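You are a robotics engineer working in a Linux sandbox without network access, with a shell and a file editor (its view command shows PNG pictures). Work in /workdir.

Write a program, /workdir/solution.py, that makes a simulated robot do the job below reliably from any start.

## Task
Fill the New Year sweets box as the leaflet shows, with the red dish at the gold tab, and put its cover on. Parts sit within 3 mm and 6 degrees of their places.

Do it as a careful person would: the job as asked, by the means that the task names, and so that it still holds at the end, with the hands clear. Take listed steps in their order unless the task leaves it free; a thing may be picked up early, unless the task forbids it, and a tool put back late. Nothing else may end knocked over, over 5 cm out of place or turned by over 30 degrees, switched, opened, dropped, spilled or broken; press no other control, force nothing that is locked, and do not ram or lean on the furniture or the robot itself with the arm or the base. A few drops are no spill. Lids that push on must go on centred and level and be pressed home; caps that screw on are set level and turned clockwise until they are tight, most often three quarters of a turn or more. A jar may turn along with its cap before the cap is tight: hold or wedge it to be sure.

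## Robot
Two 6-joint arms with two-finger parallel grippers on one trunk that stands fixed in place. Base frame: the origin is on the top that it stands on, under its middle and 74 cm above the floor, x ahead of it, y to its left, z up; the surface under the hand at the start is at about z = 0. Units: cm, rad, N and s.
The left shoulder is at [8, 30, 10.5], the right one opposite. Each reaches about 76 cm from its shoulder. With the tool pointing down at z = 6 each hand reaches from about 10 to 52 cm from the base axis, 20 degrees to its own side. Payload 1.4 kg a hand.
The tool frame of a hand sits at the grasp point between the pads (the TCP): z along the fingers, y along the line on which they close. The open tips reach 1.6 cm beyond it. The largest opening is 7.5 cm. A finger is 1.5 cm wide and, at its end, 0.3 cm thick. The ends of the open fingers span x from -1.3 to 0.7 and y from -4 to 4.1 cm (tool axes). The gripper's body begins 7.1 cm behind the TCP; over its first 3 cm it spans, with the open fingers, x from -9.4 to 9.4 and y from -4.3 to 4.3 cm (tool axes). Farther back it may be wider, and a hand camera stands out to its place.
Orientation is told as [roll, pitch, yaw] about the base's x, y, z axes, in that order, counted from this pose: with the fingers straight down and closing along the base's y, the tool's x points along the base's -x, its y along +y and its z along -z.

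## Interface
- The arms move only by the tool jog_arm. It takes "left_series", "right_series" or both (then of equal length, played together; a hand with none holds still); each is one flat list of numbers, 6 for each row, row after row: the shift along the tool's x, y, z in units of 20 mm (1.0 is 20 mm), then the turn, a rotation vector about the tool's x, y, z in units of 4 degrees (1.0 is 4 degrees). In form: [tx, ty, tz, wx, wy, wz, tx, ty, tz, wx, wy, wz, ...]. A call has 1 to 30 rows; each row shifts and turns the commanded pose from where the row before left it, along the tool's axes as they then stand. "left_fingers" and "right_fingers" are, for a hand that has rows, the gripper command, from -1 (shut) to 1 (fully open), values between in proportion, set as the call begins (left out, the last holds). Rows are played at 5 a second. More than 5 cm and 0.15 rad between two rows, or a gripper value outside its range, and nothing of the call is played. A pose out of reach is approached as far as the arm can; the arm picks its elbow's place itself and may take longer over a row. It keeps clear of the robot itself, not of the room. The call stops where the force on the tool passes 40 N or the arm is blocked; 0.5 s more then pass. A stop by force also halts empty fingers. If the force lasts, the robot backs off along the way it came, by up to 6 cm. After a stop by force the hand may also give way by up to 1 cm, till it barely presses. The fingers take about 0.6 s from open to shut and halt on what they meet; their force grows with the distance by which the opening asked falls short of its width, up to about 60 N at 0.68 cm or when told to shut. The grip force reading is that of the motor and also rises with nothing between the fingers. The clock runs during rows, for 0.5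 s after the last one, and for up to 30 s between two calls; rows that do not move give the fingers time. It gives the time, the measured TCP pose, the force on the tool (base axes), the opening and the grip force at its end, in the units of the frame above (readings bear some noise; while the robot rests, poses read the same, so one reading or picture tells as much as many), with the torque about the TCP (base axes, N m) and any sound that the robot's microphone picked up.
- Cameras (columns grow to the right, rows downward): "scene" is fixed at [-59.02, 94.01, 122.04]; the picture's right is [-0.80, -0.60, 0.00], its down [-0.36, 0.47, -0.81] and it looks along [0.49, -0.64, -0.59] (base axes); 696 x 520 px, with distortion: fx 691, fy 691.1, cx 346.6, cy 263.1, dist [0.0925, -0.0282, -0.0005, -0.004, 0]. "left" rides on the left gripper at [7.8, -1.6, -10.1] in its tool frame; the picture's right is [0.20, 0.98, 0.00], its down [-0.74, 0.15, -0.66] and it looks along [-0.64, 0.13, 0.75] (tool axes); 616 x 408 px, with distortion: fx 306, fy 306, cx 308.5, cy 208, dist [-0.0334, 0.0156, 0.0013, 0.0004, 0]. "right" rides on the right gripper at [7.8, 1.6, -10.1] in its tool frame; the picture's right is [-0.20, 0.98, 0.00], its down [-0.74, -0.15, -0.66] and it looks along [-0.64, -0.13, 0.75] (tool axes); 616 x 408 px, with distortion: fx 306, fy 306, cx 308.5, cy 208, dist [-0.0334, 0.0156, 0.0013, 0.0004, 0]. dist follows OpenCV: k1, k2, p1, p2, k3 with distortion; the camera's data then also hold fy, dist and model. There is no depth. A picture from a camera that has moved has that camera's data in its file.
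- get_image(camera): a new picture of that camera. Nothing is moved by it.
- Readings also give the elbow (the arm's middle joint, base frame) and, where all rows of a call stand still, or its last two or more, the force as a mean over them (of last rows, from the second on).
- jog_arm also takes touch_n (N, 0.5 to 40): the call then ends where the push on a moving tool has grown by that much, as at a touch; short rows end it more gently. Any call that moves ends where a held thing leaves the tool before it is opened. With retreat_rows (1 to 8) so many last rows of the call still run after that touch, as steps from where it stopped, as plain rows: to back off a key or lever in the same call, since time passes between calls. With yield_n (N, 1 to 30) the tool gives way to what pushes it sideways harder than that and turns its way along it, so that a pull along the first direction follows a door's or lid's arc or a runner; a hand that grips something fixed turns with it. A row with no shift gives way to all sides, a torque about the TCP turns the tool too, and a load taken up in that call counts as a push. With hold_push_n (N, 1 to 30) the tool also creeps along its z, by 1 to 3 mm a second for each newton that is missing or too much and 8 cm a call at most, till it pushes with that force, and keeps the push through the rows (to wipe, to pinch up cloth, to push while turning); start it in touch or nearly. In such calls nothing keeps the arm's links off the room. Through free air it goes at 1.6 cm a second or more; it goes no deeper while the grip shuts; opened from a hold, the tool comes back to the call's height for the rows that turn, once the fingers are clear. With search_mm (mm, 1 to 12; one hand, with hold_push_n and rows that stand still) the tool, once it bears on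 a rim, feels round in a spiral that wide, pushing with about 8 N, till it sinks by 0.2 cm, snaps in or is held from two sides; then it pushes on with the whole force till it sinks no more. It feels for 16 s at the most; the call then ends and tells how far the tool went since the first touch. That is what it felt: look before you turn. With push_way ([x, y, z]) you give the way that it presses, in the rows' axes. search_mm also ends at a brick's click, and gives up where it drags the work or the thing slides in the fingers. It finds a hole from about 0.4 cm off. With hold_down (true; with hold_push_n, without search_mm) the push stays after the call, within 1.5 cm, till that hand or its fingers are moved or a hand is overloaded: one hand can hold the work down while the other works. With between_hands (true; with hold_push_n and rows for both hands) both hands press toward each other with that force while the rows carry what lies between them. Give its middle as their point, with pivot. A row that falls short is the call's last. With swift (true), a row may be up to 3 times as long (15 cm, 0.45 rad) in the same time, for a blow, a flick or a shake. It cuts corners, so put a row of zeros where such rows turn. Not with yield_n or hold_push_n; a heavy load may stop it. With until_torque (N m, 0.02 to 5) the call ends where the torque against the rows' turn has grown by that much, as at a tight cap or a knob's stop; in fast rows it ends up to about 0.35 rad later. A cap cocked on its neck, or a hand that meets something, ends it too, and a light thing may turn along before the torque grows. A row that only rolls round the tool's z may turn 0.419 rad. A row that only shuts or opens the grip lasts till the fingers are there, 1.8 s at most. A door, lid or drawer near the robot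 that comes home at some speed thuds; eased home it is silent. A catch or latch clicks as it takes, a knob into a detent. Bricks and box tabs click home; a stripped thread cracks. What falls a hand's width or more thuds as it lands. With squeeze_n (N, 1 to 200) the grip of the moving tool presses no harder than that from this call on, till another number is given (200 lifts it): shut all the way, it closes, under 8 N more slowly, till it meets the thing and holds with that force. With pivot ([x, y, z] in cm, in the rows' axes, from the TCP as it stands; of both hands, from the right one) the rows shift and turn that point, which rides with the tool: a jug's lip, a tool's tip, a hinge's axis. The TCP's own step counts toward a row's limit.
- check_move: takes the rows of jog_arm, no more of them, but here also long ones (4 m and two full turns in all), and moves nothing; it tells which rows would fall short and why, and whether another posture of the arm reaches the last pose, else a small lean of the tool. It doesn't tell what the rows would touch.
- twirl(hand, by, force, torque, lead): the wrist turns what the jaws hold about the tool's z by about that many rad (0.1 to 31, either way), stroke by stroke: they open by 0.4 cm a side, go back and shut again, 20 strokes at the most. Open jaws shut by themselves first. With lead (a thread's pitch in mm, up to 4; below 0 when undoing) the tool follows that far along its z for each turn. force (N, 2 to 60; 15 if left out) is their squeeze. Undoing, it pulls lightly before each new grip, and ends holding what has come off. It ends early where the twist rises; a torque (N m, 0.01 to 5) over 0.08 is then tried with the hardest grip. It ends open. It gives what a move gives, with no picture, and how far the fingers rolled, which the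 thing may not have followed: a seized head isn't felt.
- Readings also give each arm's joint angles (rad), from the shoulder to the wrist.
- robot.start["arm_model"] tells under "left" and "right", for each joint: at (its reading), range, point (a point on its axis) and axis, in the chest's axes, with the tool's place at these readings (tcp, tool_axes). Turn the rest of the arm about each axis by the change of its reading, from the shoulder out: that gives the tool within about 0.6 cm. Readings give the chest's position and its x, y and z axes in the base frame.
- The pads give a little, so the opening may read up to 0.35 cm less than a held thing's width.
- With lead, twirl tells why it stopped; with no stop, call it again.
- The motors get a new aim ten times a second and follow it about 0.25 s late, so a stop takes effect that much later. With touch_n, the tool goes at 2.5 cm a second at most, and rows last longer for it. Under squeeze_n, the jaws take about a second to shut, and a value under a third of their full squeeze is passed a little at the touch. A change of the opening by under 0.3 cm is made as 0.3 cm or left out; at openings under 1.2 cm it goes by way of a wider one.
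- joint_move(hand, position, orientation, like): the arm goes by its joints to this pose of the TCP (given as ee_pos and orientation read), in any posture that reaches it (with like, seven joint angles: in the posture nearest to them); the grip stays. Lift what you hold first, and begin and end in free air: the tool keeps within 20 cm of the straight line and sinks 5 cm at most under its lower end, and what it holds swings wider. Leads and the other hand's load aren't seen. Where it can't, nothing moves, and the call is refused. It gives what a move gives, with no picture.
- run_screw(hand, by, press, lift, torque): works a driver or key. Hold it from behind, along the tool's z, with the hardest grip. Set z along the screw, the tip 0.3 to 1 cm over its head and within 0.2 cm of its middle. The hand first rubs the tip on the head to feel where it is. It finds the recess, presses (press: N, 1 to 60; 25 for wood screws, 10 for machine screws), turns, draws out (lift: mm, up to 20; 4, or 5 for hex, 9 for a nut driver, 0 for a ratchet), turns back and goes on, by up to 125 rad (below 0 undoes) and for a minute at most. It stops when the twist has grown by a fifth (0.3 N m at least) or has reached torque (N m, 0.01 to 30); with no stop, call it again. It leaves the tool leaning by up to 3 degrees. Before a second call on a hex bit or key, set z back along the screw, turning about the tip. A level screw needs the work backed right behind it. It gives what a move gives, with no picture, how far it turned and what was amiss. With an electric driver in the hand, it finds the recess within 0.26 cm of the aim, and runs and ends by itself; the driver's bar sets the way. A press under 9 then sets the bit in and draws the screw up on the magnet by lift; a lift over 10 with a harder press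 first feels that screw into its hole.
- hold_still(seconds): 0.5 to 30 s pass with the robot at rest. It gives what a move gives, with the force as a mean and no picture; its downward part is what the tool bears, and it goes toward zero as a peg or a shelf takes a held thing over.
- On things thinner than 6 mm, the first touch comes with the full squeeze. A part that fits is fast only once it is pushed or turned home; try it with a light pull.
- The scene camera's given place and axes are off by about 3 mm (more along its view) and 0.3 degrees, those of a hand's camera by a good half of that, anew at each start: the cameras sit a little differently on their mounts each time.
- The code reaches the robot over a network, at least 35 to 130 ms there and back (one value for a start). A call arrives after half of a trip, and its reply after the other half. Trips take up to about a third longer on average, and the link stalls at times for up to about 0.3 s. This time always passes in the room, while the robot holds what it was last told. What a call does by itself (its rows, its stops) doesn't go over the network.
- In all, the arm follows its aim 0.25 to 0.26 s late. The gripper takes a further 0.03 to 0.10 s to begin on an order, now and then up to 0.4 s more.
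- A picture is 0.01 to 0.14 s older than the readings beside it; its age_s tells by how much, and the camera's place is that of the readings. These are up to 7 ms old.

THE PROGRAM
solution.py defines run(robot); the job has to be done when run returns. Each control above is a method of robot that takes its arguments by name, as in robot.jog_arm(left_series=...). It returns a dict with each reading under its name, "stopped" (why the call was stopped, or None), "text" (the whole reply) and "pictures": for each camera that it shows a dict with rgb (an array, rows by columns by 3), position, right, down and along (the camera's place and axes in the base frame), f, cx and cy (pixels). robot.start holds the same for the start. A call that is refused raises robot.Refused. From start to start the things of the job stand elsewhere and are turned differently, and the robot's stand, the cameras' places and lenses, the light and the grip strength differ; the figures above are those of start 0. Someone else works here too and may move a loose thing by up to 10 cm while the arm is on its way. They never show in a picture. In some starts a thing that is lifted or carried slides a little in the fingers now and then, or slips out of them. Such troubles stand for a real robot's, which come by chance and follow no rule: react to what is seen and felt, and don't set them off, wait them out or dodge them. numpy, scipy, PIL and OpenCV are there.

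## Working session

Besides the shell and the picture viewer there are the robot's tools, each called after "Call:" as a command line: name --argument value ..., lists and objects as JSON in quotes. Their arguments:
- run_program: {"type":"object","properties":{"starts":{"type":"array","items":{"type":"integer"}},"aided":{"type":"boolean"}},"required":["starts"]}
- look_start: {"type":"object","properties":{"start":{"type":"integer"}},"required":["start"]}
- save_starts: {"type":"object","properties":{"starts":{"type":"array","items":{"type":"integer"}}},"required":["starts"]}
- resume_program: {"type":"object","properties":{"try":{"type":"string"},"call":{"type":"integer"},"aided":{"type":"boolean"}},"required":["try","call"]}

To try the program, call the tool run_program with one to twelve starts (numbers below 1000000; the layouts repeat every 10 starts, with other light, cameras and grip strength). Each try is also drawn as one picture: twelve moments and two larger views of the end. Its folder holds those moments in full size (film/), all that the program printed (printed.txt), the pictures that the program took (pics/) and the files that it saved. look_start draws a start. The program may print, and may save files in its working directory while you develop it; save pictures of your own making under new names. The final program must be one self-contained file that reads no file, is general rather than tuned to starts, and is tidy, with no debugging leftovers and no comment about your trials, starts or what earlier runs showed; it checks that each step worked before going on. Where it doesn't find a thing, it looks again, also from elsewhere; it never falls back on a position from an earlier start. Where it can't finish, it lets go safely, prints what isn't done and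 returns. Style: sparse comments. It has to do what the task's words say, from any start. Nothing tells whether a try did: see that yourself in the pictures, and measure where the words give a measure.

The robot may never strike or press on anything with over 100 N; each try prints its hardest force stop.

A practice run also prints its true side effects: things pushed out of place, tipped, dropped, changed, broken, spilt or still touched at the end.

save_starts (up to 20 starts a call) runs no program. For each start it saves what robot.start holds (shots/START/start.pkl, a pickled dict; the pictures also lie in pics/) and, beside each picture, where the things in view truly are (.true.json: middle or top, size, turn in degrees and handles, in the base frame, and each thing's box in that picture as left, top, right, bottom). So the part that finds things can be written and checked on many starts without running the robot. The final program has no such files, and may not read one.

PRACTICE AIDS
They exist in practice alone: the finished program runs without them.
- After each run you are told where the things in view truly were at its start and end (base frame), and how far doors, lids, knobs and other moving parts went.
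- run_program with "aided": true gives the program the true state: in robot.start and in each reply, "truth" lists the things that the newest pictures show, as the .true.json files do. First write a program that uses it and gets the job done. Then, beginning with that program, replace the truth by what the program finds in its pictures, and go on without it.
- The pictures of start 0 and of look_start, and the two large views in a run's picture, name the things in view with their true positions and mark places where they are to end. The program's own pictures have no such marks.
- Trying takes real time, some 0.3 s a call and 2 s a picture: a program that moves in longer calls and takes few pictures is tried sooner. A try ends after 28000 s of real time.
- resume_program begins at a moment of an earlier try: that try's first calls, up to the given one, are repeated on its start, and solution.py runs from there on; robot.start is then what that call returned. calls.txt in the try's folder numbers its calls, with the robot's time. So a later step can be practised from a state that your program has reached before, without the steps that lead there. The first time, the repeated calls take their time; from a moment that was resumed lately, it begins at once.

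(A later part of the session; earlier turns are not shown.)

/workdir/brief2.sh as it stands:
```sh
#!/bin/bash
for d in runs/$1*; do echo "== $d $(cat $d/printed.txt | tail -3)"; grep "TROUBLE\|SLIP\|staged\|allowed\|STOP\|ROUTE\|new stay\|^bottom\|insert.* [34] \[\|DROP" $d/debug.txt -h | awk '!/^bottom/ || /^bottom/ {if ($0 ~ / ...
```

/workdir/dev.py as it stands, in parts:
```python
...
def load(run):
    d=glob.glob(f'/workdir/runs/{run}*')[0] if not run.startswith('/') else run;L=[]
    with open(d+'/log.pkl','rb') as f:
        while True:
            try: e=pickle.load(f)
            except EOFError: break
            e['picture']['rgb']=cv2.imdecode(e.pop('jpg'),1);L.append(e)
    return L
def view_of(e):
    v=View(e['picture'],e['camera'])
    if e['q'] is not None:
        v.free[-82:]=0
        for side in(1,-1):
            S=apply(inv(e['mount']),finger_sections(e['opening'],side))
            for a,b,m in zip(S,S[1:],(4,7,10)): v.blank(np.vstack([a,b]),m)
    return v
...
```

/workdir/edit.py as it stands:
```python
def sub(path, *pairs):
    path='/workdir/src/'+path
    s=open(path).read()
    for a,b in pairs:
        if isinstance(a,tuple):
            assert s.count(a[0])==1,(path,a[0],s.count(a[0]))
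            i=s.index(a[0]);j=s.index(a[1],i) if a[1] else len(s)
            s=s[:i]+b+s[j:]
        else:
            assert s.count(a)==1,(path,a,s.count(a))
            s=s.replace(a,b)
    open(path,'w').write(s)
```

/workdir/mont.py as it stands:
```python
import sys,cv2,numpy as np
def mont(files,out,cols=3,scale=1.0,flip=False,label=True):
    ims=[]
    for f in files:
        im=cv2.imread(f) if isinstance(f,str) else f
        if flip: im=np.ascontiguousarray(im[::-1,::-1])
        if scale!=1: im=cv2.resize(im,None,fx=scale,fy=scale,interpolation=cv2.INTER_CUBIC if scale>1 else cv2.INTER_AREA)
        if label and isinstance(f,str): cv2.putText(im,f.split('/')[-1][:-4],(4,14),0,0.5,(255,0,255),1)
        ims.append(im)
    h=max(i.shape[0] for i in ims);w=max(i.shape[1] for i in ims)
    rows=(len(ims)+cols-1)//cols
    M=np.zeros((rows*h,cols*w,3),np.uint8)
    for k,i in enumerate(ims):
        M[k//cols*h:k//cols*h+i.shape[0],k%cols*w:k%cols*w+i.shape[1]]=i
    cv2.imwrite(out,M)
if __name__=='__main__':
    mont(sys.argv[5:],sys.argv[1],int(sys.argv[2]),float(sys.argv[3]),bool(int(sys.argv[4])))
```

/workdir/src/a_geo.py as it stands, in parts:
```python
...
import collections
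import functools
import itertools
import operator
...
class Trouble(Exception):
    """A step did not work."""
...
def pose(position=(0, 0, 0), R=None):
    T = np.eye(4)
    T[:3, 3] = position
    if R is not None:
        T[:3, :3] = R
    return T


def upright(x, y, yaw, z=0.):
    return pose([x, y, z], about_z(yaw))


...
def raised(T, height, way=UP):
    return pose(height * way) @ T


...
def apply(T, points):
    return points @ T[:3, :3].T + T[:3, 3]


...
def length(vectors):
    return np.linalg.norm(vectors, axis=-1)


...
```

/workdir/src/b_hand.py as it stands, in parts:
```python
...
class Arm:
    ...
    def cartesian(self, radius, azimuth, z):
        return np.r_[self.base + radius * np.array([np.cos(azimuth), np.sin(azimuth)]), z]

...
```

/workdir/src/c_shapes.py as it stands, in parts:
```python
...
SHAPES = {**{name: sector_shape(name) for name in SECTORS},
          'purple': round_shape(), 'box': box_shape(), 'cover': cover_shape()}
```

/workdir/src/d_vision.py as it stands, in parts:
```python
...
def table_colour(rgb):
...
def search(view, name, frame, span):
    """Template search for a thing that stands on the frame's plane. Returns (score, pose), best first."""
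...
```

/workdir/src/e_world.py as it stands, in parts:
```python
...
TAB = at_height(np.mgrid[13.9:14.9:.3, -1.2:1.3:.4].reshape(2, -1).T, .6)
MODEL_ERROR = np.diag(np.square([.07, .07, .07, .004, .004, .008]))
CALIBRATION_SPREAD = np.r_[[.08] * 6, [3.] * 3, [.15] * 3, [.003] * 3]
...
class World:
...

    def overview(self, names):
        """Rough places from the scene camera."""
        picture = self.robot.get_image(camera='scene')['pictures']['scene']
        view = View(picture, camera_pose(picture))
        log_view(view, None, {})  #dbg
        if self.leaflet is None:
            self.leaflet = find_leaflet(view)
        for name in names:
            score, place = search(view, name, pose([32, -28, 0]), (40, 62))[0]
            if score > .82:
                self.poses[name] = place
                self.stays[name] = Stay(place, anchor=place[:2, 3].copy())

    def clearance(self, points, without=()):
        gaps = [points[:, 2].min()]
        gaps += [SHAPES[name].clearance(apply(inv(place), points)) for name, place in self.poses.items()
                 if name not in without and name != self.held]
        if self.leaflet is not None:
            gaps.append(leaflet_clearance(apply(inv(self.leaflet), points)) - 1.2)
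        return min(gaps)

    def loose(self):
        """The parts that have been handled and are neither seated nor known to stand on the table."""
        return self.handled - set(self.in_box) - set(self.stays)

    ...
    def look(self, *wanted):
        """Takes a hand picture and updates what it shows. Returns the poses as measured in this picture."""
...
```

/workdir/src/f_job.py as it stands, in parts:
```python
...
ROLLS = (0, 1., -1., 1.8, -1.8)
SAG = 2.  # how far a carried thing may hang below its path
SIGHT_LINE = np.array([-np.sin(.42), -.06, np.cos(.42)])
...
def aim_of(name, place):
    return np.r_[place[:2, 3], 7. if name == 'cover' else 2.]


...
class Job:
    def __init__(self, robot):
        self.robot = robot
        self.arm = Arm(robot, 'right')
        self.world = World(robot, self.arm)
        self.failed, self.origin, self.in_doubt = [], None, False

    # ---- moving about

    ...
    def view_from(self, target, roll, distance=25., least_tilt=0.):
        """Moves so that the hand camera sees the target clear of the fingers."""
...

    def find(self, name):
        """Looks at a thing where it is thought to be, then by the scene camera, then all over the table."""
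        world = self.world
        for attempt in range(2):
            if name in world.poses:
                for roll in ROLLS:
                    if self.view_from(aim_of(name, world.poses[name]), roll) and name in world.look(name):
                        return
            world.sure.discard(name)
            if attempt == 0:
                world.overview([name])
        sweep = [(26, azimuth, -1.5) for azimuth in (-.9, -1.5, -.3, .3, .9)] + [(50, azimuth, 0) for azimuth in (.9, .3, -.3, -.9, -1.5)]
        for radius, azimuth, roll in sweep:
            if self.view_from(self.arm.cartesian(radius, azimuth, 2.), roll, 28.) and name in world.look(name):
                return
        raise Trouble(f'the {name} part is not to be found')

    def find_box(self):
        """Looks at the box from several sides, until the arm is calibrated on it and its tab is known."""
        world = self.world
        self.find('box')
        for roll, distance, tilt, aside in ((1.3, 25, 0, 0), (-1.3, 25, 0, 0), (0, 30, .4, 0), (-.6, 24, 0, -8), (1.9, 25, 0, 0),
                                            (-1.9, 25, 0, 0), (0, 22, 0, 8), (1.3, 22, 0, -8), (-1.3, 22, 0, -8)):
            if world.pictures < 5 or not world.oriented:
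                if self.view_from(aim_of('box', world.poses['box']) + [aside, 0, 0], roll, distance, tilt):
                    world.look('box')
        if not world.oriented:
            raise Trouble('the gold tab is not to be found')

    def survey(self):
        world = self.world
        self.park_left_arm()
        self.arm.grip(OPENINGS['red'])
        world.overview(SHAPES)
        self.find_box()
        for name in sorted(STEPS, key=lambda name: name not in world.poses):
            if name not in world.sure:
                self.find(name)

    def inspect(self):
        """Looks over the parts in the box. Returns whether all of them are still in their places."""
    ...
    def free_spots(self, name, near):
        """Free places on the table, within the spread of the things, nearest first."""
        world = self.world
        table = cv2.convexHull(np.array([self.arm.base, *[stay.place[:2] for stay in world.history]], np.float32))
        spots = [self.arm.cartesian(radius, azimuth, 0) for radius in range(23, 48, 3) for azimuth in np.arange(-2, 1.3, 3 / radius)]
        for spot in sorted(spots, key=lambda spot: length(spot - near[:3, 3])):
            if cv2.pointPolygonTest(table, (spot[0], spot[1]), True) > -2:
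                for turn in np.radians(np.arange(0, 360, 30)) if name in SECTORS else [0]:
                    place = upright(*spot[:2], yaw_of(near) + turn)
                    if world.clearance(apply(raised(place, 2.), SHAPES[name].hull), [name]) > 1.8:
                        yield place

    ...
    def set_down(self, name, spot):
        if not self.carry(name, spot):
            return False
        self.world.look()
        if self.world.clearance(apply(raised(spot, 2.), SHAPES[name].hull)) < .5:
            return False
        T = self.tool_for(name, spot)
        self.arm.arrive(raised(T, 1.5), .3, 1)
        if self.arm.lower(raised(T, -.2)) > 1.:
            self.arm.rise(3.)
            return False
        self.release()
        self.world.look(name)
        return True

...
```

Call:
run_program --starts '[88,91,98,101,85,87,89,90,92,93,94,96]'

```text
start 88: the program ran to its end; ended at 500 s after 399 calls; force stops 0; side effects: none; picture: runs/026_start88/film.png
truly, at the start (base frame, cm): lacquer sweets box middle [26.1, -22.7, 1.5], turned 179.0 degrees; ginger dish middle [28.9, -63.1, 1.6], turned -75.0 degrees; lotus seed dish middle [48.7, -45.9, 1.6], turned 72.0 degrees; coconut dish middle [15.6, -48.3, 1.6], turned -98.0 degrees; melon seed dish middle [44.2, -65.6, 1.6], turned 77.0 degrees; kumquat dish middle [11.2, -67.9, 1.6], turned 42.0 degrees; winter melon dish middle [30.7, -45.6, 1.6], turned -68.0 degrees; peanut dish middle [49.5, -14.1, 2.5], turned -92.0 degrees; sweets box cover middle [41.9, 15.9, 4.2], turned -117.0 degrees; leaflet middle [65.7, -26.3, 13.3], turned -90.0 degrees
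truly, at the end (base frame, cm): lacquer sweets box middle [26.1, -22.7, 1.5], turned 179.0 degrees; ginger dish middle [26.2, -15.5, 2.6], turned -2.0 degrees; lotus seed dish middle [19.0, -19.5, 2.6], turned 59.0 degrees; coconut dish middle [18.8, -27.8, 2.6], turned 119.0 degrees; melon seed dish middle [26.0, -32.0, 2.6], turned 180.0 degrees; kumquat dish middle [33.0, -28.0, 2.6], turned -121.0 degrees; winter melon dish middle [33.2, -19.7, 2.6], turned -61.0 degrees; peanut dish middle [26.0, -23.8, 3.5], turned -99.0 degrees; sweets box cover middle [26.0, -23.7, 5.2], turned -140.0 degrees; leaflet middle [65.7, -26.3, 13.3], turned -90.0 degrees; folded pink t-shirt middle [25.3, 90.7, 5.2], turned -90.0 degrees; folded white t-shirt middle [26.0, 90.7, 3.1], turned -89.0 degrees; folded blue t-shirt middle [24.7, 91.3, 1.0], turned -91.0 degrees

start 91: the program ran to its end; ended at 72 s after 58 calls; force stops 0; side effects: none; picture: runs/026_start91/film.png
truly, at the start (base frame, cm): lacquer sweets box middle [26.9, -24.2, 1.5], turned -92.0 degrees; ginger dish middle [30.6, -61.7, 1.6], turned -86.0 degrees; lotus seed dish middle [45.1, -50.0, 1.6], turned -109.0 degrees; coconut dish middle [20.7, -46.0, 1.6], turned -95.0 degrees; melon seed dish middle [48.2, -69.8, 1.6], turned 66.0 degrees; kumquat dish middle [14.1, -59.9, 1.6], turned 5.0 degrees; winter melon dish middle [31.1, -45.8, 1.6], turned -91.0 degrees; peanut dish middle [48.8, -4.1, 2.5], turned -74.0 degrees; sweets box cover middle [42.0, 17.3, 4.2], turned -6.0 degrees
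truly, at the end (base frame, cm): lacquer sweets box middle [26.9, -24.2, 1.5], turned -92.0 degrees; ginger dish middle [30.6, -61.7, 1.6], turned -86.0 degrees; lotus seed dish middle [45.1, -50.0, 1.6], turned -109.0 degrees; coconut dish middle [20.7, -46.0, 1.6], turned -95.0 degrees; melon seed dish middle [48.2, -69.8, 1.6], turned 66.0 degrees; kumquat dish middle [14.1, -59.9, 1.6], turned 5.0 degrees; winter melon dish middle [31.1, -45.8, 1.6], turned -91.0 degrees; peanut dish middle [48.8, -4.1, 2.5], turned -74.0 degrees; sweets box cover middle [42.0, 17.3, 4.2], turned -6.0 degrees
Stopped: the cover part is not to be found. Not in place: red, blue, green, pink, white, yellow, purple, cover

start 98: the program ran to its end; ended at 519 s after 415 calls; force stops 0; side effects: none; picture: runs/026_start98/film.png
truly, at the start (base frame, cm): lacquer sweets box middle [26.1, -22.7, 1.5], turned 179.0 degrees; ginger dish middle [28.9, -63.1, 1.6], turned -75.0 degrees; lotus seed dish middle [48.7, -45.9, 1.6], turned 72.0 degrees; coconut dish middle [15.6, -48.3, 1.6], turned -98.0 degrees; melon seed dish middle [44.2, -65.6, 1.6], turned 77.0 degrees; kumquat dish middle [11.2, -67.9, 1.6], turned 42.0 degrees; winter melon dish middle [30.7, -45.6, 1.6], turned -68.0 degrees; peanut dish middle [49.5, -14.1, 2.5], turned -92.0 degrees; sweets box cover middle [41.9, 15.9, 4.2], turned -117.0 degrees; leaflet middle [65.7, -26.3, 13.3], turned -90.0 degrees
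truly, at the end (base frame, cm): lacquer sweets box middle [26.1, -22.7, 1.5], turned 179.0 degrees; ginger dish middle [26.1, -15.5, 2.6], turned -1.0 degrees; lotus seed dish middle [18.9, -19.4, 2.6], turned 59.0 degrees; coconut dish middle [18.8, -27.8, 2.6], turned 119.0 degrees; melon seed dish middle [25.9, -32.0, 2.6], turned 179.0 degrees; kumquat dish middle [33.1, -28.0, 2.6], turned -121.0 degrees; winter melon dish middle [33.2, -19.6, 2.6], turned -61.0 degrees; peanut dish middle [26.0, -23.8, 3.5], turned -97.0 degrees; sweets box cover middle [26.0, -23.8, 5.2], turned -149.0 degrees; leaflet middle [65.7, -26.3, 13.3], turned -90.0 degrees; folded pink t-shirt middle [25.3, 90.7, 5.2], turned -90.0 degrees; folded white t-shirt middle [26.0, 90.7, 3.1], turned -89.0 degrees; folded blue t-shirt middle [24.7, 91.3, 1.0], turned -91.0 degrees

start 101: the program ran to its end; ended at 461 s after 377 calls; force stops 0; side effects: none; picture: runs/026_start101/film.png
truly, at the start (base frame, cm): lacquer sweets box middle [26.9, -24.2, 1.5], turned -92.0 degrees; ginger dish middle [30.6, -61.7, 1.6], turned -86.0 degrees; lotus seed dish middle [45.1, -50.0, 1.6], turned -109.0 degrees; coconut dish middle [20.7, -46.0, 1.6], turned -95.0 degrees; melon seed dish middle [48.2, -69.8, 1.6], turned 66.0 degrees; kumquat dish middle [14.1, -59.9, 1.6], turned 5.0 degrees; winter melon dish middle [31.1, -45.8, 1.6], turned -91.0 degrees; peanut dish middle [48.8, -4.1, 2.5], turned -74.0 degrees; sweets box cover middle [42.0, 17.3, 4.2], turned -6.0 degrees
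truly, at the end (base frame, cm): lacquer sweets box middle [26.9, -24.2, 1.5], turned -92.0 degrees; ginger dish middle [19.5, -24.1, 2.6], turned 88.0 degrees; lotus seed dish middle [23.5, -31.4, 2.6], turned 149.0 degrees; coconut dish middle [32.0, -31.5, 2.6], turned -151.0 degrees; melon seed dish middle [36.1, -24.4, 2.6], turned -91.0 degrees; kumquat dish middle [32.1, -17.2, 2.6], turned -31.0 degrees; winter melon dish middle [23.9, -17.1, 2.6], turned 29.0 degrees; peanut dish middle [27.8, -24.4, 3.5], turned -85.0 degrees; sweets box cover middle [27.8, -24.4, 5.2], turned -37.0 degrees; leaflet middle [65.9, -26.4, 13.3], turned -92.0 degrees; folded pink t-shirt middle [25.3, 90.7, 5.2], turned -90.0 degrees; folded white t-shirt middle [26.0, 90.7, 3.1], turned -89.0 degrees; folded blue t-shirt middle [24.7, 91.3, 1.0], turned -91.0 degrees

start 85: the program ran to its end; ended at 443 s after 356 calls; force stops 0; side effects: none; picture: runs/026_start85/film.png
truly, at the start (base frame, cm): lacquer sweets box middle [29.1, -25.0, 1.5], turned -86.0 degrees; ginger dish middle [29.8, -63.4, 1.6], turned -84.0 degrees; lotus seed dish middle [42.2, -48.6, 1.6], turned -86.0 degrees; coconut dish middle [20.0, -47.0, 1.6], turned -87.0 degrees; melon seed dish middle [47.3, -72.9, 1.6], turned 23.0 degrees; kumquat dish middle [15.4, -62.9, 1.6], turned -131.0 degrees; winter melon dish middle [30.2, -47.2, 1.6], turned -92.0 degrees; peanut dish middle [50.0, -18.0, 2.5], turned -92.0 degrees; sweets box cover middle [36.3, 12.1, 4.2], turned -67.0 degrees
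truly, at the end (base frame, cm): lacquer sweets box middle [29.1, -25.0, 1.5], turned -86.0 degrees; ginger dish middle [21.8, -25.6, 2.6], turned 94.0 degrees; lotus seed dish middle [26.3, -32.5, 2.6], turned 154.0 degrees; coconut dish middle [34.6, -31.9, 2.6], turned -146.0 degrees; melon seed dish middle [38.3, -24.6, 2.6], turned -86.0 degrees; kumquat dish middle [33.7, -17.7, 2.6], turned -26.0 degrees; winter melon dish middle [25.4, -18.2, 2.6], turned 34.0 degrees; peanut dish middle [30.0, -25.1, 3.5], turned -88.0 degrees; sweets box cover middle [30.0, -25.1, 5.2], turned -108.0 degrees; leaflet middle [65.7, -27.8, 13.3], turned -90.0 degrees; folded pink t-shirt middle [25.3, 90.7, 5.2], turned -90.0 degrees; folded white t-shirt middle [26.0, 90.7, 3.1], turned -89.0 degrees; folded blue t-shirt middle [24.7, 91.3, 1.0], turned -91.0 degrees

start 87: the program ran to its end; ended at 429 s after 347 calls; force stops 0; side effects: none; picture: runs/026_start87/film.png
truly, at the start (base frame, cm): lacquer sweets box middle [30.3, -24.3, 1.5], turned -91.0 degrees; ginger dish middle [22.9, -74.8, 1.6], turned -14.0 degrees; lotus seed dish middle [45.2, -47.2, 1.6], turned -91.0 degrees; coconut dish middle [20.3, -46.0, 1.6], turned -99.0 degrees; melon seed dish middle [41.5, -64.5, 1.6], turned -88.0 degrees; kumquat dish middle [11.4, -60.4, 1.6], turned -19.0 degrees; winter melon dish middle [31.0, -50.1, 1.6], turned -91.0 degrees; peanut dish middle [50.3, -12.8, 2.5], turned -93.0 degrees; sweets box cover middle [38.3, 9.4, 4.2], turned -82.0 degrees
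truly, at the end (base frame, cm): lacquer sweets box middle [30.3, -24.3, 1.5], turned -91.0 degrees; ginger dish middle [22.9, -24.2, 2.6], turned 89.0 degrees; lotus seed dish middle [27.0, -31.5, 2.6], turned 150.0 degrees; coconut dish middle [35.1, -31.6, 2.6], turned -151.0 degrees; melon seed dish middle [39.4, -24.5, 2.6], turned -91.0 degrees; kumquat dish middle [35.5, -17.4, 2.6], turned -31.0 degrees; winter melon dish middle [27.3, -17.1, 2.6], turned 29.0 degrees; peanut dish middle [31.2, -24.4, 3.5], turned -99.0 degrees; sweets box cover middle [31.2, -24.5, 5.2], turned -126.0 degrees; leaflet middle [66.0, -23.6, 13.3], turned -90.0 degrees; folded pink t-shirt middle [25.3, 90.7, 5.2], turned -90.0 degrees; folded white t-shirt middle [26.0, 90.7, 3.1], turned -89.0 degrees; folded blue t-shirt middle [24.7, 91.3, 1.0], turned -91.0 degrees

start 89: the program ran to its end; ended at 441 s after 341 calls; force stops 0; side effects: none; picture: runs/026_start89/film.png
truly, at the start (base frame, cm): lacquer sweets box middle [27.5, -21.4, 1.5], turned -89.0 degrees; ginger dish middle [30.6, -63.4, 1.6], turned -85.0 degrees; lotus seed dish middle [46.8, -45.7, 1.6], turned 81.0 degrees; coconut dish middle [17.7, -43.2, 1.6], turned 30.0 degrees; melon seed dish middle [44.5, -60.6, 1.6], turned -176.0 degrees; kumquat dish middle [12.8, -64.8, 1.6], turned -23.0 degrees; winter melon dish middle [33.4, -46.3, 1.6], turned -89.0 degrees; peanut dish middle [49.1, -15.3, 2.5], turned -83.0 degrees; sweets box cover middle [36.7, 12.7, 4.2], turned -175.0 degrees
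truly, at the end (base frame, cm): lacquer sweets box middle [27.5, -21.4, 1.5], turned -89.0 degrees; ginger dish middle [20.1, -21.6, 2.6], turned 91.0 degrees; lotus seed dish middle [24.3, -28.7, 2.6], turned 151.0 degrees; coconut dish middle [32.6, -28.6, 2.6], turned -149.0 degrees; melon seed dish middle [36.7, -21.2, 2.6], turned -88.0 degrees; kumquat dish middle [32.4, -14.3, 2.6], turned -29.0 degrees; winter melon dish middle [24.1, -14.4, 2.6], turned 31.0 degrees; peanut dish middle [28.4, -21.4, 3.5], turned -80.0 degrees; sweets box cover middle [28.4, -21.5, 5.2], turned 156.0 degrees; leaflet middle [66.0, -19.7, 13.3], turned -90.0 degrees; folded pink t-shirt middle [25.3, 90.7, 5.2], turned -90.0 degrees; folded white t-shirt middle [26.0, 90.7, 3.1], turned -89.0 degrees; folded blue t-shirt middle [24.7, 91.3, 1.0], turned -91.0 degrees

start 90: the program ran to its end; ended at 418 s after 335 calls; force stops 0; side effects: none; picture: runs/026_start90/film.png
truly, at the start (base frame, cm): lacquer sweets box middle [29.0, -21.0, 1.5], turned -87.0 degrees; ginger dish middle [29.8, -64.0, 1.6], turned -102.0 degrees; lotus seed dish middle [47.0, -45.7, 1.6], turned 178.0 degrees; coconut dish middle [17.7, -42.3, 1.6], turned -175.0 degrees; melon seed dish middle [46.6, -62.1, 1.6], turned 4.0 degrees; kumquat dish middle [4.6, -59.8, 1.6], turned -125.0 degrees; winter melon dish middle [33.2, -43.4, 1.6], turned -106.0 degrees; peanut dish middle [50.0, -9.0, 2.5], turned -89.0 degrees; sweets box cover middle [28.5, 11.9, 4.2], turned -177.0 degrees
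truly, at the end (base frame, cm): lacquer sweets box middle [29.0, -21.0, 1.5], turned -87.0 degrees; ginger dish middle [21.6, -21.3, 2.6], turned 93.0 degrees; lotus seed dish middle [26.2, -28.4, 2.6], turned 154.0 degrees; coconut dish middle [34.4, -27.9, 2.6], turned -147.0 degrees; melon seed dish middle [38.2, -20.5, 2.6], turned -87.0 degrees; kumquat dish middle [33.7, -13.7, 2.6], turned -27.0 degrees; winter melon dish middle [25.4, -14.0, 2.6], turned 33.0 degrees; peanut dish middle [29.9, -21.1, 3.5], turned -98.0 degrees; sweets box cover middle [30.0, -21.1, 5.2], turned 145.0 degrees; leaflet middle [65.2, -28.0, 13.3], turned -90.0 degrees; folded pink t-shirt middle [25.3, 90.7, 5.2], turned -90.0 degrees; folded white t-shirt middle [26.0, 90.7, 3.1], turned -89.0 degrees; folded blue t-shirt middle [24.7, 91.3, 1.0], turned -91.0 degrees

start 92: the program ran to its end; ended at 451 s after 374 calls; force stops 0; side effects: none; picture: runs/026_start92/film.png
truly, at the start (base frame, cm): lacquer sweets box middle [26.2, -24.2, 1.5], turned -90.0 degrees; ginger dish middle [28.9, -62.8, 1.6], turned 76.0 degrees; lotus seed dish middle [51.2, -55.6, 1.6], turned -16.0 degrees; coconut dish middle [7.1, -50.7, 1.6], turned -115.0 degrees; melon seed dish middle [55.6, -70.9, 1.6], turned -70.0 degrees; kumquat dish middle [7.1, -65.7, 1.6], turned -98.0 degrees; winter melon dish middle [35.3, -45.7, 1.6], turned -80.0 degrees; peanut dish middle [48.9, -14.8, 2.5], turned -88.0 degrees; sweets box cover middle [35.3, 10.8, 4.2], turned 175.0 degrees
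truly, at the end (base frame, cm): lacquer sweets box middle [26.2, -24.2, 1.5], turned -90.0 degrees; ginger dish middle [18.8, -24.3, 2.6], turned 91.0 degrees; lotus seed dish middle [23.0, -31.5, 2.6], turned 151.0 degrees; coconut dish middle [31.2, -31.3, 2.6], turned -150.0 degrees; melon seed dish middle [35.3, -24.1, 2.6], turned -89.0 degrees; kumquat dish middle [31.1, -17.0, 2.6], turned -30.0 degrees; winter melon dish middle [22.8, -17.1, 2.6], turned 30.0 degrees; peanut dish middle [27.0, -24.3, 3.5], turned -89.0 degrees; sweets box cover middle [27.0, -24.3, 5.2], turned 143.0 degrees; leaflet middle [65.9, -25.0, 13.3], turned -90.0 degrees; folded pink t-shirt middle [25.3, 90.7, 5.2], turned -90.0 degrees; folded white t-shirt middle [26.0, 90.7, 3.1], turned -89.0 degrees; folded blue t-shirt middle [24.7, 91.3, 1.0], turned -91.0 degrees

start 93: the program ran to its end; ended at 430 s after 344 calls; force stops 0; side effects: none; picture: runs/026_start93/film.png
truly, at the start (base frame, cm): lacquer sweets box middle [29.1, -21.5, 1.5], turned -88.0 degrees; ginger dish middle [31.1, -72.0, 1.6], turned 84.0 degrees; lotus seed dish middle [45.9, -47.5, 1.6], turned -104.0 degrees; coconut dish middle [10.6, -46.8, 1.6], turned 34.0 degrees; melon seed dish middle [60.5, -60.1, 1.6], turned 11.0 degrees; kumquat dish middle [8.1, -65.8, 1.6], turned 144.0 degrees; winter melon dish middle [31.4, -52.1, 1.6], turned -83.0 degrees; peanut dish middle [49.9, -10.9, 2.5], turned -87.0 degrees; sweets box cover middle [36.0, 12.7, 4.2], turned 72.0 degrees; leaflet middle [65.7, -26.6, 13.3], turned -90.0 degrees
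truly, at the end (base frame, cm): lacquer sweets box middle [29.1, -21.5, 1.5], turned -88.0 degrees; ginger dish middle [21.8, -21.8, 2.6], turned 92.0 degrees; lotus seed dish middle [26.2, -28.9, 2.6], turned 153.0 degrees; coconut dish middle [34.3, -28.5, 2.6], turned -148.0 degrees; melon seed dish middle [38.3, -21.3, 2.6], turned -88.0 degrees; kumquat dish middle [33.9, -14.2, 2.6], turned -28.0 degrees; winter melon dish middle [25.6, -14.5, 2.6], turned 32.0 degrees; peanut dish middle [30.0, -21.5, 3.5], turned -93.0 degrees; sweets box cover middle [30.0, -21.5, 5.2], turned 41.0 degrees; leaflet middle [65.7, -26.6, 13.3], turned -90.0 degrees; folded pink t-shirt middle [25.3, 90.7, 5.2], turned -90.0 degrees; folded white t-shirt middle [26.0, 90.7, 3.1], turned -89.0 degrees; folded blue t-shirt middle [24.7, 91.3, 1.0], turned -91.0 degrees

start 94: the program ran to its end; ended at 420 s after 352 calls; force stops 0; side effects: none; picture: runs/026_start94/film.png
truly, at the start (base frame, cm): lacquer sweets box middle [29.7, -23.9, 1.5], turned -178.0 degrees; ginger dish middle [30.3, -64.0, 1.6], turned -89.0 degrees; lotus seed dish middle [46.0, -49.6, 1.6], turned -109.0 degrees; coconut dish middle [17.8, -52.4, 1.6], turned 11.0 degrees; melon seed dish middle [50.6, -64.3, 1.6], turned -156.0 degrees; kumquat dish middle [14.7, -64.8, 1.6], turned -152.0 degrees; winter melon dish middle [34.5, -50.7, 1.6], turned -88.0 degrees; peanut dish middle [50.3, -14.0, 2.5], turned -86.0 degrees; sweets box cover middle [39.3, 10.4, 4.2], turned -71.0 degrees
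truly, at the end (base frame, cm): lacquer sweets box middle [29.7, -23.9, 1.5], turned -178.0 degrees; ginger dish middle [29.4, -16.6, 2.6], turned 2.0 degrees; lotus seed dish middle [22.4, -20.9, 2.6], turned 62.0 degrees; coconut dish middle [22.7, -29.2, 2.6], turned 122.0 degrees; melon seed dish middle [30.0, -33.1, 2.6], turned -178.0 degrees; kumquat dish middle [37.1, -28.8, 2.6], turned -118.0 degrees; winter melon dish middle [36.9, -20.4, 2.6], turned -58.0 degrees; peanut dish middle [29.7, -24.9, 3.5], turned -95.0 degrees; sweets box cover middle [29.7, -24.9, 5.2], turned -114.0 degrees; leaflet middle [66.2, -28.8, 13.3], turned -90.0 degrees; folded pink t-shirt middle [25.3, 90.7, 5.2], turned -90.0 degrees; folded white t-shirt middle [26.0, 90.7, 3.1], turned -89.0 degrees; folded blue t-shirt middle [24.7, 91.3, 1.0], turned -91.0 degrees

start 96: the program ran to its end; ended at 506 s after 393 calls; force stops 0; side effects: none; picture: runs/026_start96/film.png
truly, at the start (base frame, cm): lacquer sweets box middle [27.9, -20.6, 1.5], turned -84.0 degrees; ginger dish middle [26.9, -67.1, 1.6], turned 134.0 degrees; lotus seed dish middle [44.9, -49.2, 1.6], turned 70.0 degrees; coconut dish middle [10.6, -47.2, 1.6], turned 38.0 degrees; melon seed dish middle [57.7, -63.8, 1.6], turned -33.0 degrees; kumquat dish middle [6.2, -61.8, 1.6], turned -177.0 degrees; winter melon dish middle [31.8, -52.0, 1.6], turned -89.0 degrees; peanut dish middle [49.5, -12.2, 2.5], turned -82.0 degrees; sweets box cover middle [38.4, 16.2, 4.2], turned 102.0 degrees
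truly, at the end (base frame, cm): lacquer sweets box middle [27.9, -20.6, 1.5], turned -84.0 degrees; ginger dish middle [20.5, -21.4, 2.6], turned 97.0 degrees; lotus seed dish middle [25.4, -28.0, 2.6], turned 156.0 degrees; coconut dish middle [33.7, -27.2, 2.6], turned -143.0 degrees; melon seed dish middle [36.9, -19.6, 2.6], turned -84.0 degrees; kumquat dish middle [32.0, -12.9, 2.6], turned -24.0 degrees; winter melon dish middle [23.8, -13.9, 2.6], turned 36.0 degrees; peanut dish middle [28.6, -20.5, 3.5], turned -83.0 degrees; sweets box cover middle [28.7, -20.5, 5.2], turned 65.0 degrees; leaflet middle [65.9, -23.3, 13.3], turned -91.0 degrees; folded pink t-shirt middle [25.3, 90.7, 5.2], turned -90.0 degrees; folded white t-shirt middle [26.0, 90.7, 3.1], turned -89.0 degrees; folded blue t-shirt middle [24.7, 91.3, 1.0], turned -91.0 degrees
```

```bash
cd /workdir; cut -c1-200 runs/026_start91/debug.txt; ./brief2.sh 026 | grep -v staged | cut -c1-150
```

```text
leaflet 0.08
  sought box ['0.95/262', '0.95/262', '0.94/261']
tab [0. 0. 0. 0. 0. 0.]
LOOK 1 t 11.8 tcp [ 24.39 -21.37  14.94] box:0.95/262
  sought box ['0.81/216', '0.81/216', '0.81/216']
tab [0.   0.   0.   0.93 0.   0.  ]
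LOOK 2 t 15.8 tcp [ 27.33 -24.79  14.86] box:0.81/216
  sought box ['0.82/221', '0.82/221', '0.82/221']
LOOK 3 t 22.0 tcp [ 26.06 -20.48  14.91] box:0.82/221
LOOK 4 t 26.0 tcp [ 27.72 -23.47  13.49] box:0.95/208 green:0.63/67 purple:0.67/89
LOOK 5 t 28.9 tcp [ 21.52 -21.86  13.67] box:0.92/268 blue:0.87/133 pink:0.59/106 purple:0.63/77
  sought red ['0.86/122', '0.20/28', '0.26/45', '0.19/30']
LOOK 6 t 33.4 tcp [ 28.67 -57.38  14.4 ] red:0.86/122 green:0.80/92 yellow:0.60/58
  sought white ['0.28/38', '0.91/130', '0.28/40', '0.10/16']
LOOK 8 t 36.6 tcp [ 14.49 -57.48  14.48] red:0.89/159 yellow:0.79/45 white:0.91/130
  sought cover ['0.15/15']
LOOK 10 t 41.2 tcp [ 23.43 -48.22  13.7 ] red:0.87/128 blue:0.75/125 white:0.80/46
  sought cover []
LOOK 11 t 43.8 tcp [  9.85 -54.59  13.77] white:0.89/73
  sought cover ['0.13/13']
LOOK 12 t 47.5 tcp [ 31.   -35.14  13.65] box:0.76/107 green:0.78/141 blue:0.68/42 yellow:0.77/115 pink:0.82/84
  sought cover []
LOOK 13 t 50.2 tcp [ 29.87 -19.62  13.67] box:0.78/204 blue:0.78/53
  sought cover []
LOOK 14 t 52.8 tcp [20.38 -7.98 13.71] box:0.93/143 blue:0.68/74 purple:0.66/91
  sought cover []
LOOK 15 t 57.2 tcp [32.01  3.41 15.93] purple:0.82/118
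  sought cover []
LOOK 16 t 61.1 tcp [ 46.02 -16.53  15.8 ] purple:0.89/127
  sought cover ['0.09/11']
LOOK 17 t 63.9 tcp [ 46.26 -41.48  15.83] green:0.81/135 yellow:0.74/115
  sought cover ['0.23/26']
LOOK 18 t 66.7 tcp [ 32.07 -62.09  16.04] red:0.87/71 yellow:0.71/128
  sought cover []
LOOK 19 t 69.5 tcp [  8.95 -70.97  15.87] 
== runs/026_start101 
  not allowed 6.11 [40.67 18.44  8.02] [ 26.06 -23.25   9.08]
== runs/026_start85 
TROUBLE green the fingers did not shut on it
== runs/026_start87 
== runs/026_start88 
  new stay pink 1.59
STOP stopped in row 9 (right hand): the held thing left the tool; the commanded pose is now the measured one [] [ 44.58 -44.29  10.77] 0.0
SLIPPED green it has slipped out of the fingers
TROUBLE cover it did not go down to its place
== runs/026_start89 
TROUBLE red the fingers did not shut on it
STOP stopped in row 12 (right hand): the held thing left the tool; the commanded pose is now the measured one [] [ 29.17 -43.45  10.8 ] 0.0
SLIPPED red it has slipped out of the fingers
== runs/026_start90 
== runs/026_start91 Stopped: the cover part is not to be found. Not in place: red, blue, green, pink, white, yellow, purple, cover
== runs/026_start92 
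TROUBLE yellow the fingers did not get down to it
== runs/026_start93 
== runs/026_start94 
insert 3.5 3 [-1.19 -2.15 23.26] [-0.07 -0.11  0.  ] 2.53
insert 3.5 4 [-0.24  0.31 24.57] [-0.33  0.21  0.  ] 2.53
== runs/026_start96 
== runs/026_start98 
STOP stopped in row 5 (right hand): the held thing left the tool; the commanded pose is now the measured one [] [ 26.61 -46.74   7.21] 0.0
SLIPPED pink it has slipped out of the fingers
TROUBLE cover it did not go down to its place
```

```bash
cd /workdir; python3 show.py 026_start91 0 9 14 15; python3 - <<'E'
from dev import *
L=load('026_start91')
for i in (0,9):
    v=view_of(L[i]);print([(round(s,2),P[:2,3]) for s,P in search(v,'cover',pose([32,-28,0]),(40,62))])
for i in (14,15):
    e=L[i];v=view_of(e);c=apply(v.camera,np.array([0,0,1.2*v.camera[2,3]]))[:2]
    print(c,[(round(s,2),P[:2,3]) for s,P in search(v,'cover',upright(*c,0),28)], table_colour(e['picture']['rgb']))
E
```

```text
[(0.74, array([43.2 , 17.15]))]
[(0.76, array([43.2 , 17.15]))]
[ 27.91 -15.77] [(0.33, array([ 14.26, -16.47]))] [209.65 201.   173.28]
[41.78 12.2 ] [(0.32, array([37.58, 19.2 ]))] [199.59 192.   164.85]
```

View /tmp/a.png

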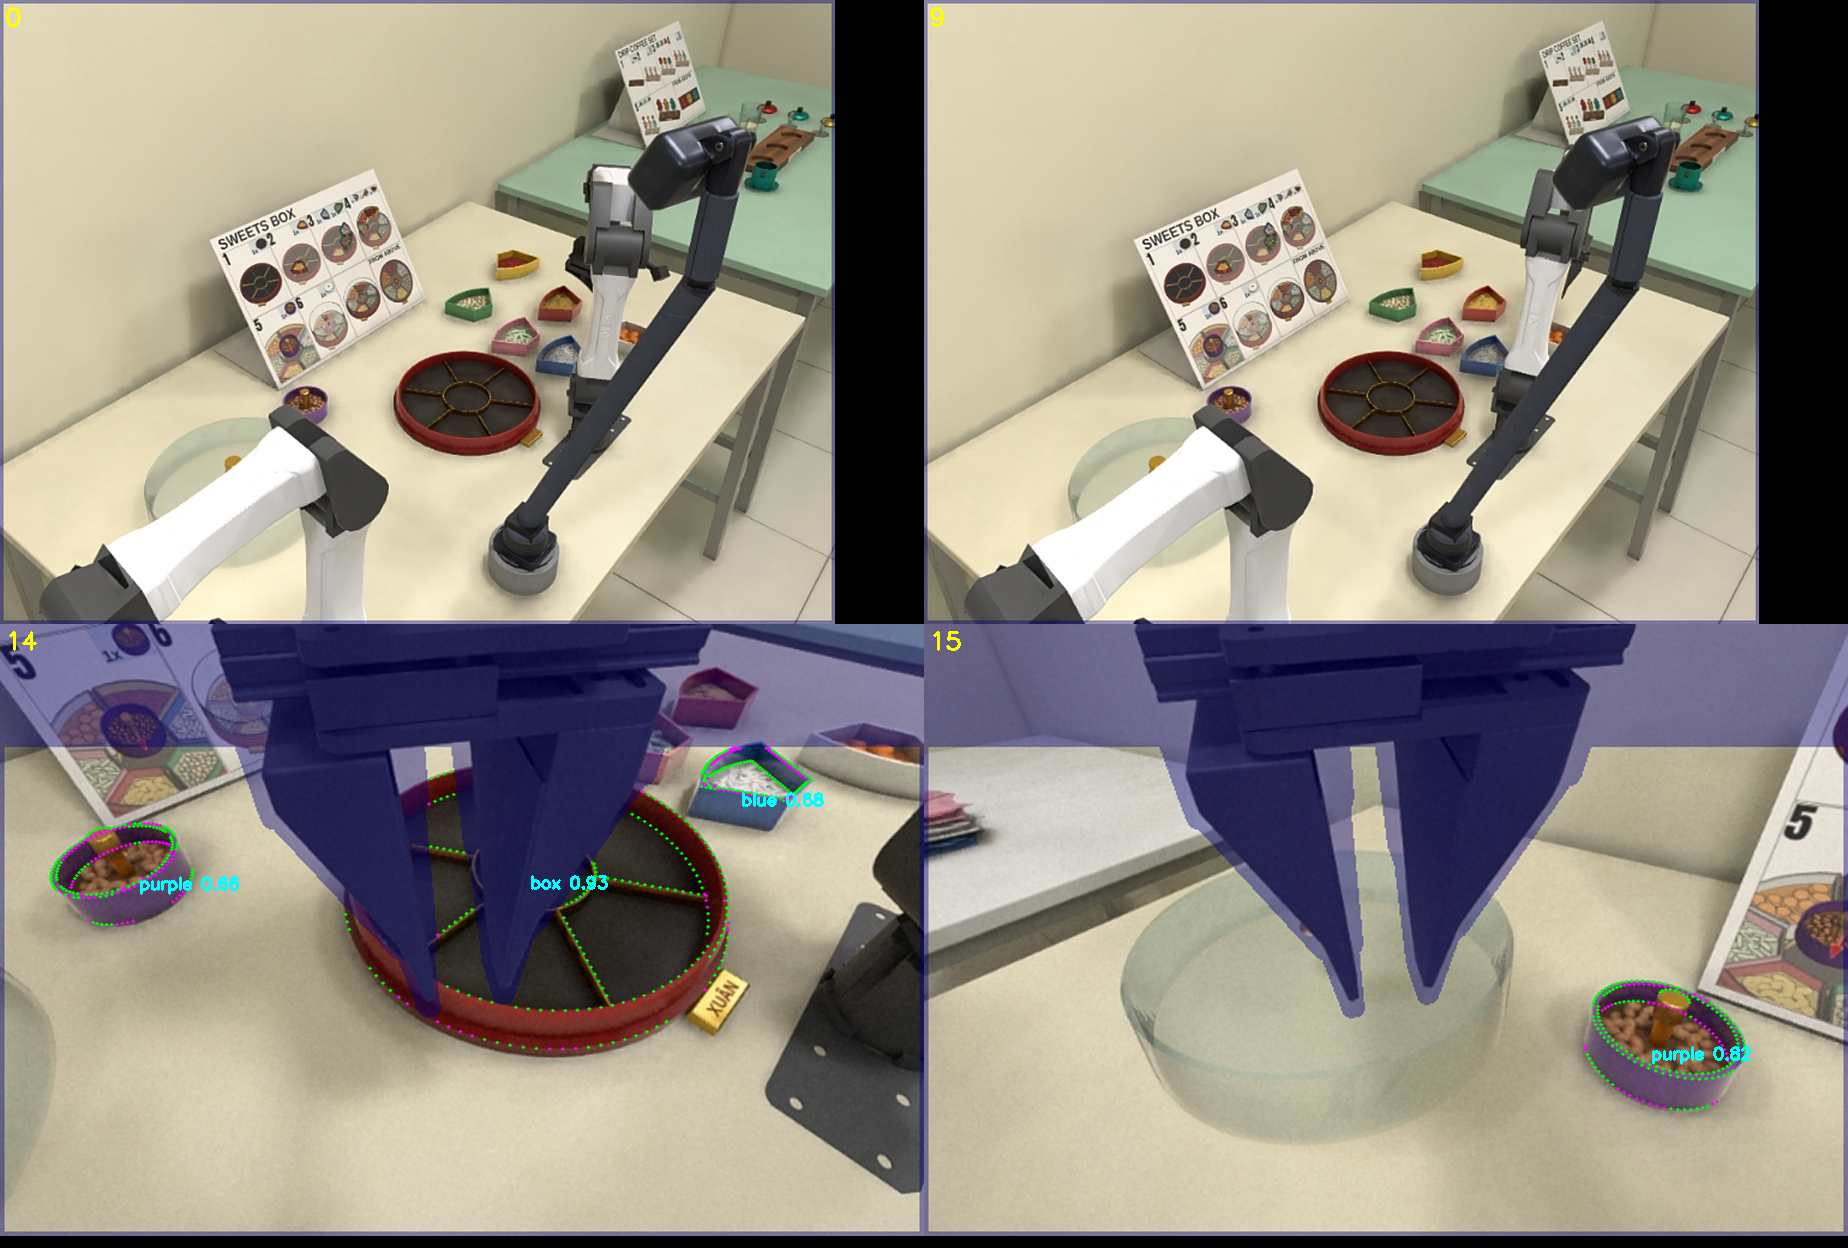

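```bash
cd /workdir; for s in 88 98; do sed -n '/STATE cover/,/STATE None/p' runs/026_start$s/debug.txt | grep -v "arrive\|sought\|follow\|seated" | cut -c1-150 | head -26; echo; done; for s in 85 89; do grep -B9 -A6 "did not shut" runs/026_start$s/debug.txt | grep -v "seated" | cut -c1-150; echo; done
```

```text
STATE cover clock 393.9 pictures 69
LOOK 71 t 395.9 tcp [ 24.41 -24.25  15.31] box:0.89/603 red:0.82/124 green:0.95/50 blue:0.97/39 yellow:0.94/114 white:0.90/102 pink:0.79/85 purple:0.9
inspected set()
plan cover 3 direct 5.47
  staged 4.6
LOOK 72 t 413.3 tcp [40.92 15.41 12.75] cover:0.90/128
pick cover [-0.02 -0.23  0.48 -0.01  0.02 -0.  ] grasp [ 0.65 -0.23  8.08] 43.0 lean 1.37
  lower 1.07 [-0.02 -0.84  0.33] [-0.6, -0.3, 0.4] 4.98
  lower 0.0 [ 0.18 -0.44  3.89] [0.9, 1.0, 0.9] 4.98
  lower 0 [ 0.19 -0.93  3.47] [0.5, 1.1, 0.5] 4.98
  lower 0 [ 0.58 -0.03  3.38] [0.1, -1.1, -0.1] 4.98
gripped 2.51 55.9 [-1.3, -0.7, 0.0] [ 0.89 -0.23  3.38]
LOOK 73 t 426.0 tcp [40.59 15.16 17.65] cover:0.66/84
in hand [-1.54  2.74  0.45] [0.18 0.06 0.  ] 2.51
LOOK 74 t 430.3 tcp [32.04  1.94 16.42] cover:0.67/85
  lower 0.68 [0.33 1.78 6.19] [-0.9, -0.3, 3.2] 2.51
TROUBLE cover it did not go down to its place
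LOOK 75 t 439.9 tcp [31.71  5.73 16.42] cover:0.68/85
  lower 0.64 [1.47 0.72 2.23] [-0.2, -0.5, -0.2] 2.51
  lower 0.0 [0.84 1.9  7.61] [-0.6, -0.7, 1.6] 2.51
LOOK 76 t 448.6 tcp [32.58  7.25 13.13] cover:0.95/128
LOOK 77 t 452.2 tcp [ 24.95 -23.8   15.51] box:0.88/579 red:0.86/130 green:0.87/38 yellow:0.94/105 white:0.92/122 pink:0.84/93 purple:0.92/115 cover:0
LOOK 78 t 456.1 tcp [ 22.92 -26.94  15.78] box:0.86/655 blue:0.95/77 cover:0.82/55
inspected set()
plan cover 7 direct 2.28
LOOK 79 t 460.4 tcp [32.38  7.07 12.68] cover:0.96/136

STATE cover clock 403.3 pictures 72
LOOK 74 t 405.4 tcp [ 24.28 -24.17  15.71] box:0.89/592 red:0.83/125 green:0.99/47 blue:0.90/35 yellow:0.95/112 white:0.89/99 pink:0.75/79 purple:0.95
inspected set()
plan cover 3 direct 5.48
  staged 4.63
LOOK 75 t 423.1 tcp [41.51 15.19 12.87] cover:0.97/129
pick cover [ 0.28  0.29  0.6  -0.02 -0.01 -0.  ] grasp [0.12 0.68 8.08] 43.0 lean 1.33
  lower 1.07 [ 1.48 -1.35  1.03] [0.8, 1.8, 1.1] 5.0
  lower 0.0 [ 0.96 -1.14  2.43] [0.7, 0.9, 0.4] 5.0
gripped 2.52 55.4 [1.0, 1.8, 0.1] [ 0.76 -1.14  2.42]
LOOK 76 t 434.0 tcp [40.92 14.43 16.85] cover:0.76/93
in hand [-0.81  2.02  0.77] [-0.02 -0.27  0.  ] 2.52
LOOK 77 t 437.9 tcp [33.08  2.04 16.27] cover:0.76/92
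  lower 0.58 [-2.26 -1.14  5.29] [-0.8, 0.8, 1.6] 2.52
  lower 0.0 [ 0.82  0.4  10.53] [-2.5, -0.9, 3.4] 2.52
TROUBLE cover it did not go down to its place
LOOK 78 t 448.7 tcp [32.41  5.75 16.44] cover:0.68/80
  lower 0.58 [0.38 0.13 3.81] [0.2, 0.0, -0.5] 2.52
LOOK 79 t 456.2 tcp [33.48  7.37 13.34] cover:0.96/117
LOOK 80 t 459.6 tcp [ 24.79 -23.63  16.01] box:0.91/584 red:0.83/124 green:0.91/36 yellow:0.92/101 white:0.92/120 pink:0.76/78 purple:0.93/115 cover:0
LOOK 81 t 463.5 tcp [ 22.89 -27.69  16.25] box:0.85/604 blue:0.97/88 cover:0.85/61
inspected set()
plan cover 7 direct 2.32
LOOK 82 t 468.2 tcp [33.33  6.9  13.  ] cover:0.98/136
pick cover [ 0.18 -0.22  0.2  -0.02 -0.    0.  ] grasp [0.33 0.39 8.14] 28.0 lean 1.07
  lower 1.77 [0.8  0.29 3.97] [1.4, 1.5, 0.0] 5.02

STATE green clock 119.7 pictures 22
plan green 83 direct 4.17
LOOK 23 t 128.5 tcp [ 45.46 -48.79   8.56] box:0.81/139 green:0.75/75 pink:0.87/78
pick green [-0.05 -0.07 -0.06 -0.    0.   -0.  ] grasp [ 3.51 -1.06  3.9 ] 0.0 lean 0.03
  arrive [3.3  0.34 3.57] [ 4.41 -9.42 -4.72  4.92  4.52 -2.71]
  arrive [0.76 0.59 1.86] [  4.9  -11.09  -7.81   6.96   2.06  -2.05]
  lower 1.29 [-0.2  -0.15 -0.16] [-0.2, -0.8, 0.3] 1.97
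  lower 0.0 [-1.19  0.54 -1.64] [-1.0, 0.2, 0.8] 1.97
gripped 0.0 46.0 [-1.1, -1.0, -0.2] [-1.4   0.65 -2.63]
TROUBLE green the fingers did not shut on it
  sought green ['0.01/2', '0.87/108', '0.25/39', '0.26/34', '0.22/38']
LOOK 24 t 143.4 tcp [ 38.25 -46.61  13.69] green:0.87/108 yellow:0.65/100 pink:0.91/43

cover [36.11 14.5 ] -39.87
STATE red clock 41.7 pictures 8
plan red 96 direct 2.47
LOOK 9 t 51.5 tcp [ 26.69 -62.1    7.88] red:0.74/105 yellow:0.99/45 white:0.85/107
pick red [ 0.03 -0.24  0.02 -0.    0.   -0.  ] grasp [-3.6   0.41  3.25] 0.0 lean 0.22
  arrive [ 0.15 -0.47  0.06] [ 1.23  4.75 -7.87  5.57  3.61  0.21]
  lower 1.2 [-0.46  0.4  -3.32] [0.9, -0.9, -0.1] 1.99
  lower 0.0 [ 0.07 -0.14  0.01] [0.8, -0.5, -0.4] 1.99
gripped 0.0 44.0 [0.7, -0.9, 0.8] [ 0.22 -0.03 -1.5 ]
TROUBLE red the fingers did not shut on it
  sought red ['0.03/4', '0.05/8', '0.09/13', '0.07/11', '0.16/28', '0.01/1', '0.00/0', '0.06/11', '0.06/9', '0.09/12', '0.04/6', '0.00/0', '0.00/0']
LOOK 10 t 62.4 tcp [ 27.84 -58.6   13.83] yellow:0.73/132 white:0.81/78
  sought red ['0.02/2', '0.91/84', '0.28/23', '0.29/26', '0.11/11']
LOOK 11 t 66.2 tcp [ 26.86 -60.52  13.94] red:0.91/84 green:0.77/142 yellow:0.85/57 pink:0.90/124
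inspected set()
plan red 97 direct 2.02
```

```bash
cd /workdir; python3 - <<'E'
from edit import sub
sub('e_world.py',
('''    def overview(self, names):
''','''    def overview(self, names, least=.82):
'''),
("            if score > .82:\n","            if score > least:\n"),
('''    def loose(self):
''','''    def room_at(self, name, place):
        """How far a part that is set down at the place stays from the other things and from the box's tab."""
        points, tab = apply(raised(place, 2.), SHAPES[name].hull), apply(self.poses['box'], TAB.mean(0))
        return min(self.clearance(points, [name]), length((points - tab)[:, :2]).min() - TAB_RADIUS)

    def loose(self):
'''),
("MODEL_ERROR =","TAB_RADIUS = 2.\nMODEL_ERROR ="))
sub('f_job.py',
("if world.clearance(apply(raised(place, 2.), SHAPES[name].hull), [name]) > 1.8:","if world.room_at(name, place) > 1.8:"),
("if self.world.clearance(apply(raised(spot, 2.), SHAPES[name].hull)) < .5:","if self.world.room_at(name, spot) < .5:"),
(("    def find(self, name):","    def find_box(self):"),
'''    def look_at(self, name):
        world = self.world
        return name in world.poses and any(self.view_from(aim_of(name, world.poses[name]), roll) and name in world.look(name)
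                                           for roll in ROLLS)

    def sweep(self, name):
        """Looks all over the table, each time from other places."""
        azimuths, roll = next(self.sweeps)
        for radius, turn, order in ((26, roll - 1.5, 1), (50, roll, -1)):
            for azimuth in azimuths[::order]:
                if self.view_from(self.arm.cartesian(radius, azimuth, 2.), turn, 28.) and name in self.world.look(name):
                    return True
        return False

    def find(self, name):
        """Looks for a thing where it is thought to be, then where the scene camera suggests, then everywhere."""
        if self.look_at(name):
            return
        self.world.sure.discard(name)
        self.world.overview([name], least=.4)
        if not (self.look_at(name) or self.sweep(name) or self.sweep(name)):
            raise Trouble(f'the {name} part is not to be found')

'''),
("""        self.failed, self.origin, self.in_doubt = [], None, False
""","""        self.failed, self.origin, self.in_doubt = [], None, False
        self.sweeps = itertools.cycle(SWEEPS)
"""),
("SAG = 2.","SWEEPS = [(np.arange(-1.5, 1.3, .6) + shift, roll) for shift, roll in ((0, 0), (-.3, .7), (-.15, -.7))]\nSAG = 2."),
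("""            if name not in world.sure:
                self.find(name)
""","""            if name not in world.sure:
                with contextlib.suppress(Trouble):
                    self.find(name)
"""))
sub('a_geo.py',("import functools\n","import contextlib\nimport functools\n"))
E
python3 -c "
import numpy as np;print([(np.arange(-1.5, 1.3, .6) + shift, roll) for shift, roll in ((0, 0), (-.3, .7), (-.15, -.7))])"; grep -n "pickle.dump(job" src/z_debug.py
```

```text
[(array([-1.5, -0.9, -0.3,  0.3,  0.9]), 0), (array([-1.80000000e+00, -1.20000000e+00, -6.00000000e-01, -1.66533454e-16,
        6.00000000e-01]), 0.7), (array([-1.65, -1.05, -0.45,  0.15,  0.75]), -0.7)]
23:    pickle.dump(job, open(f'state_{tag}.pkl', 'wb'))
```

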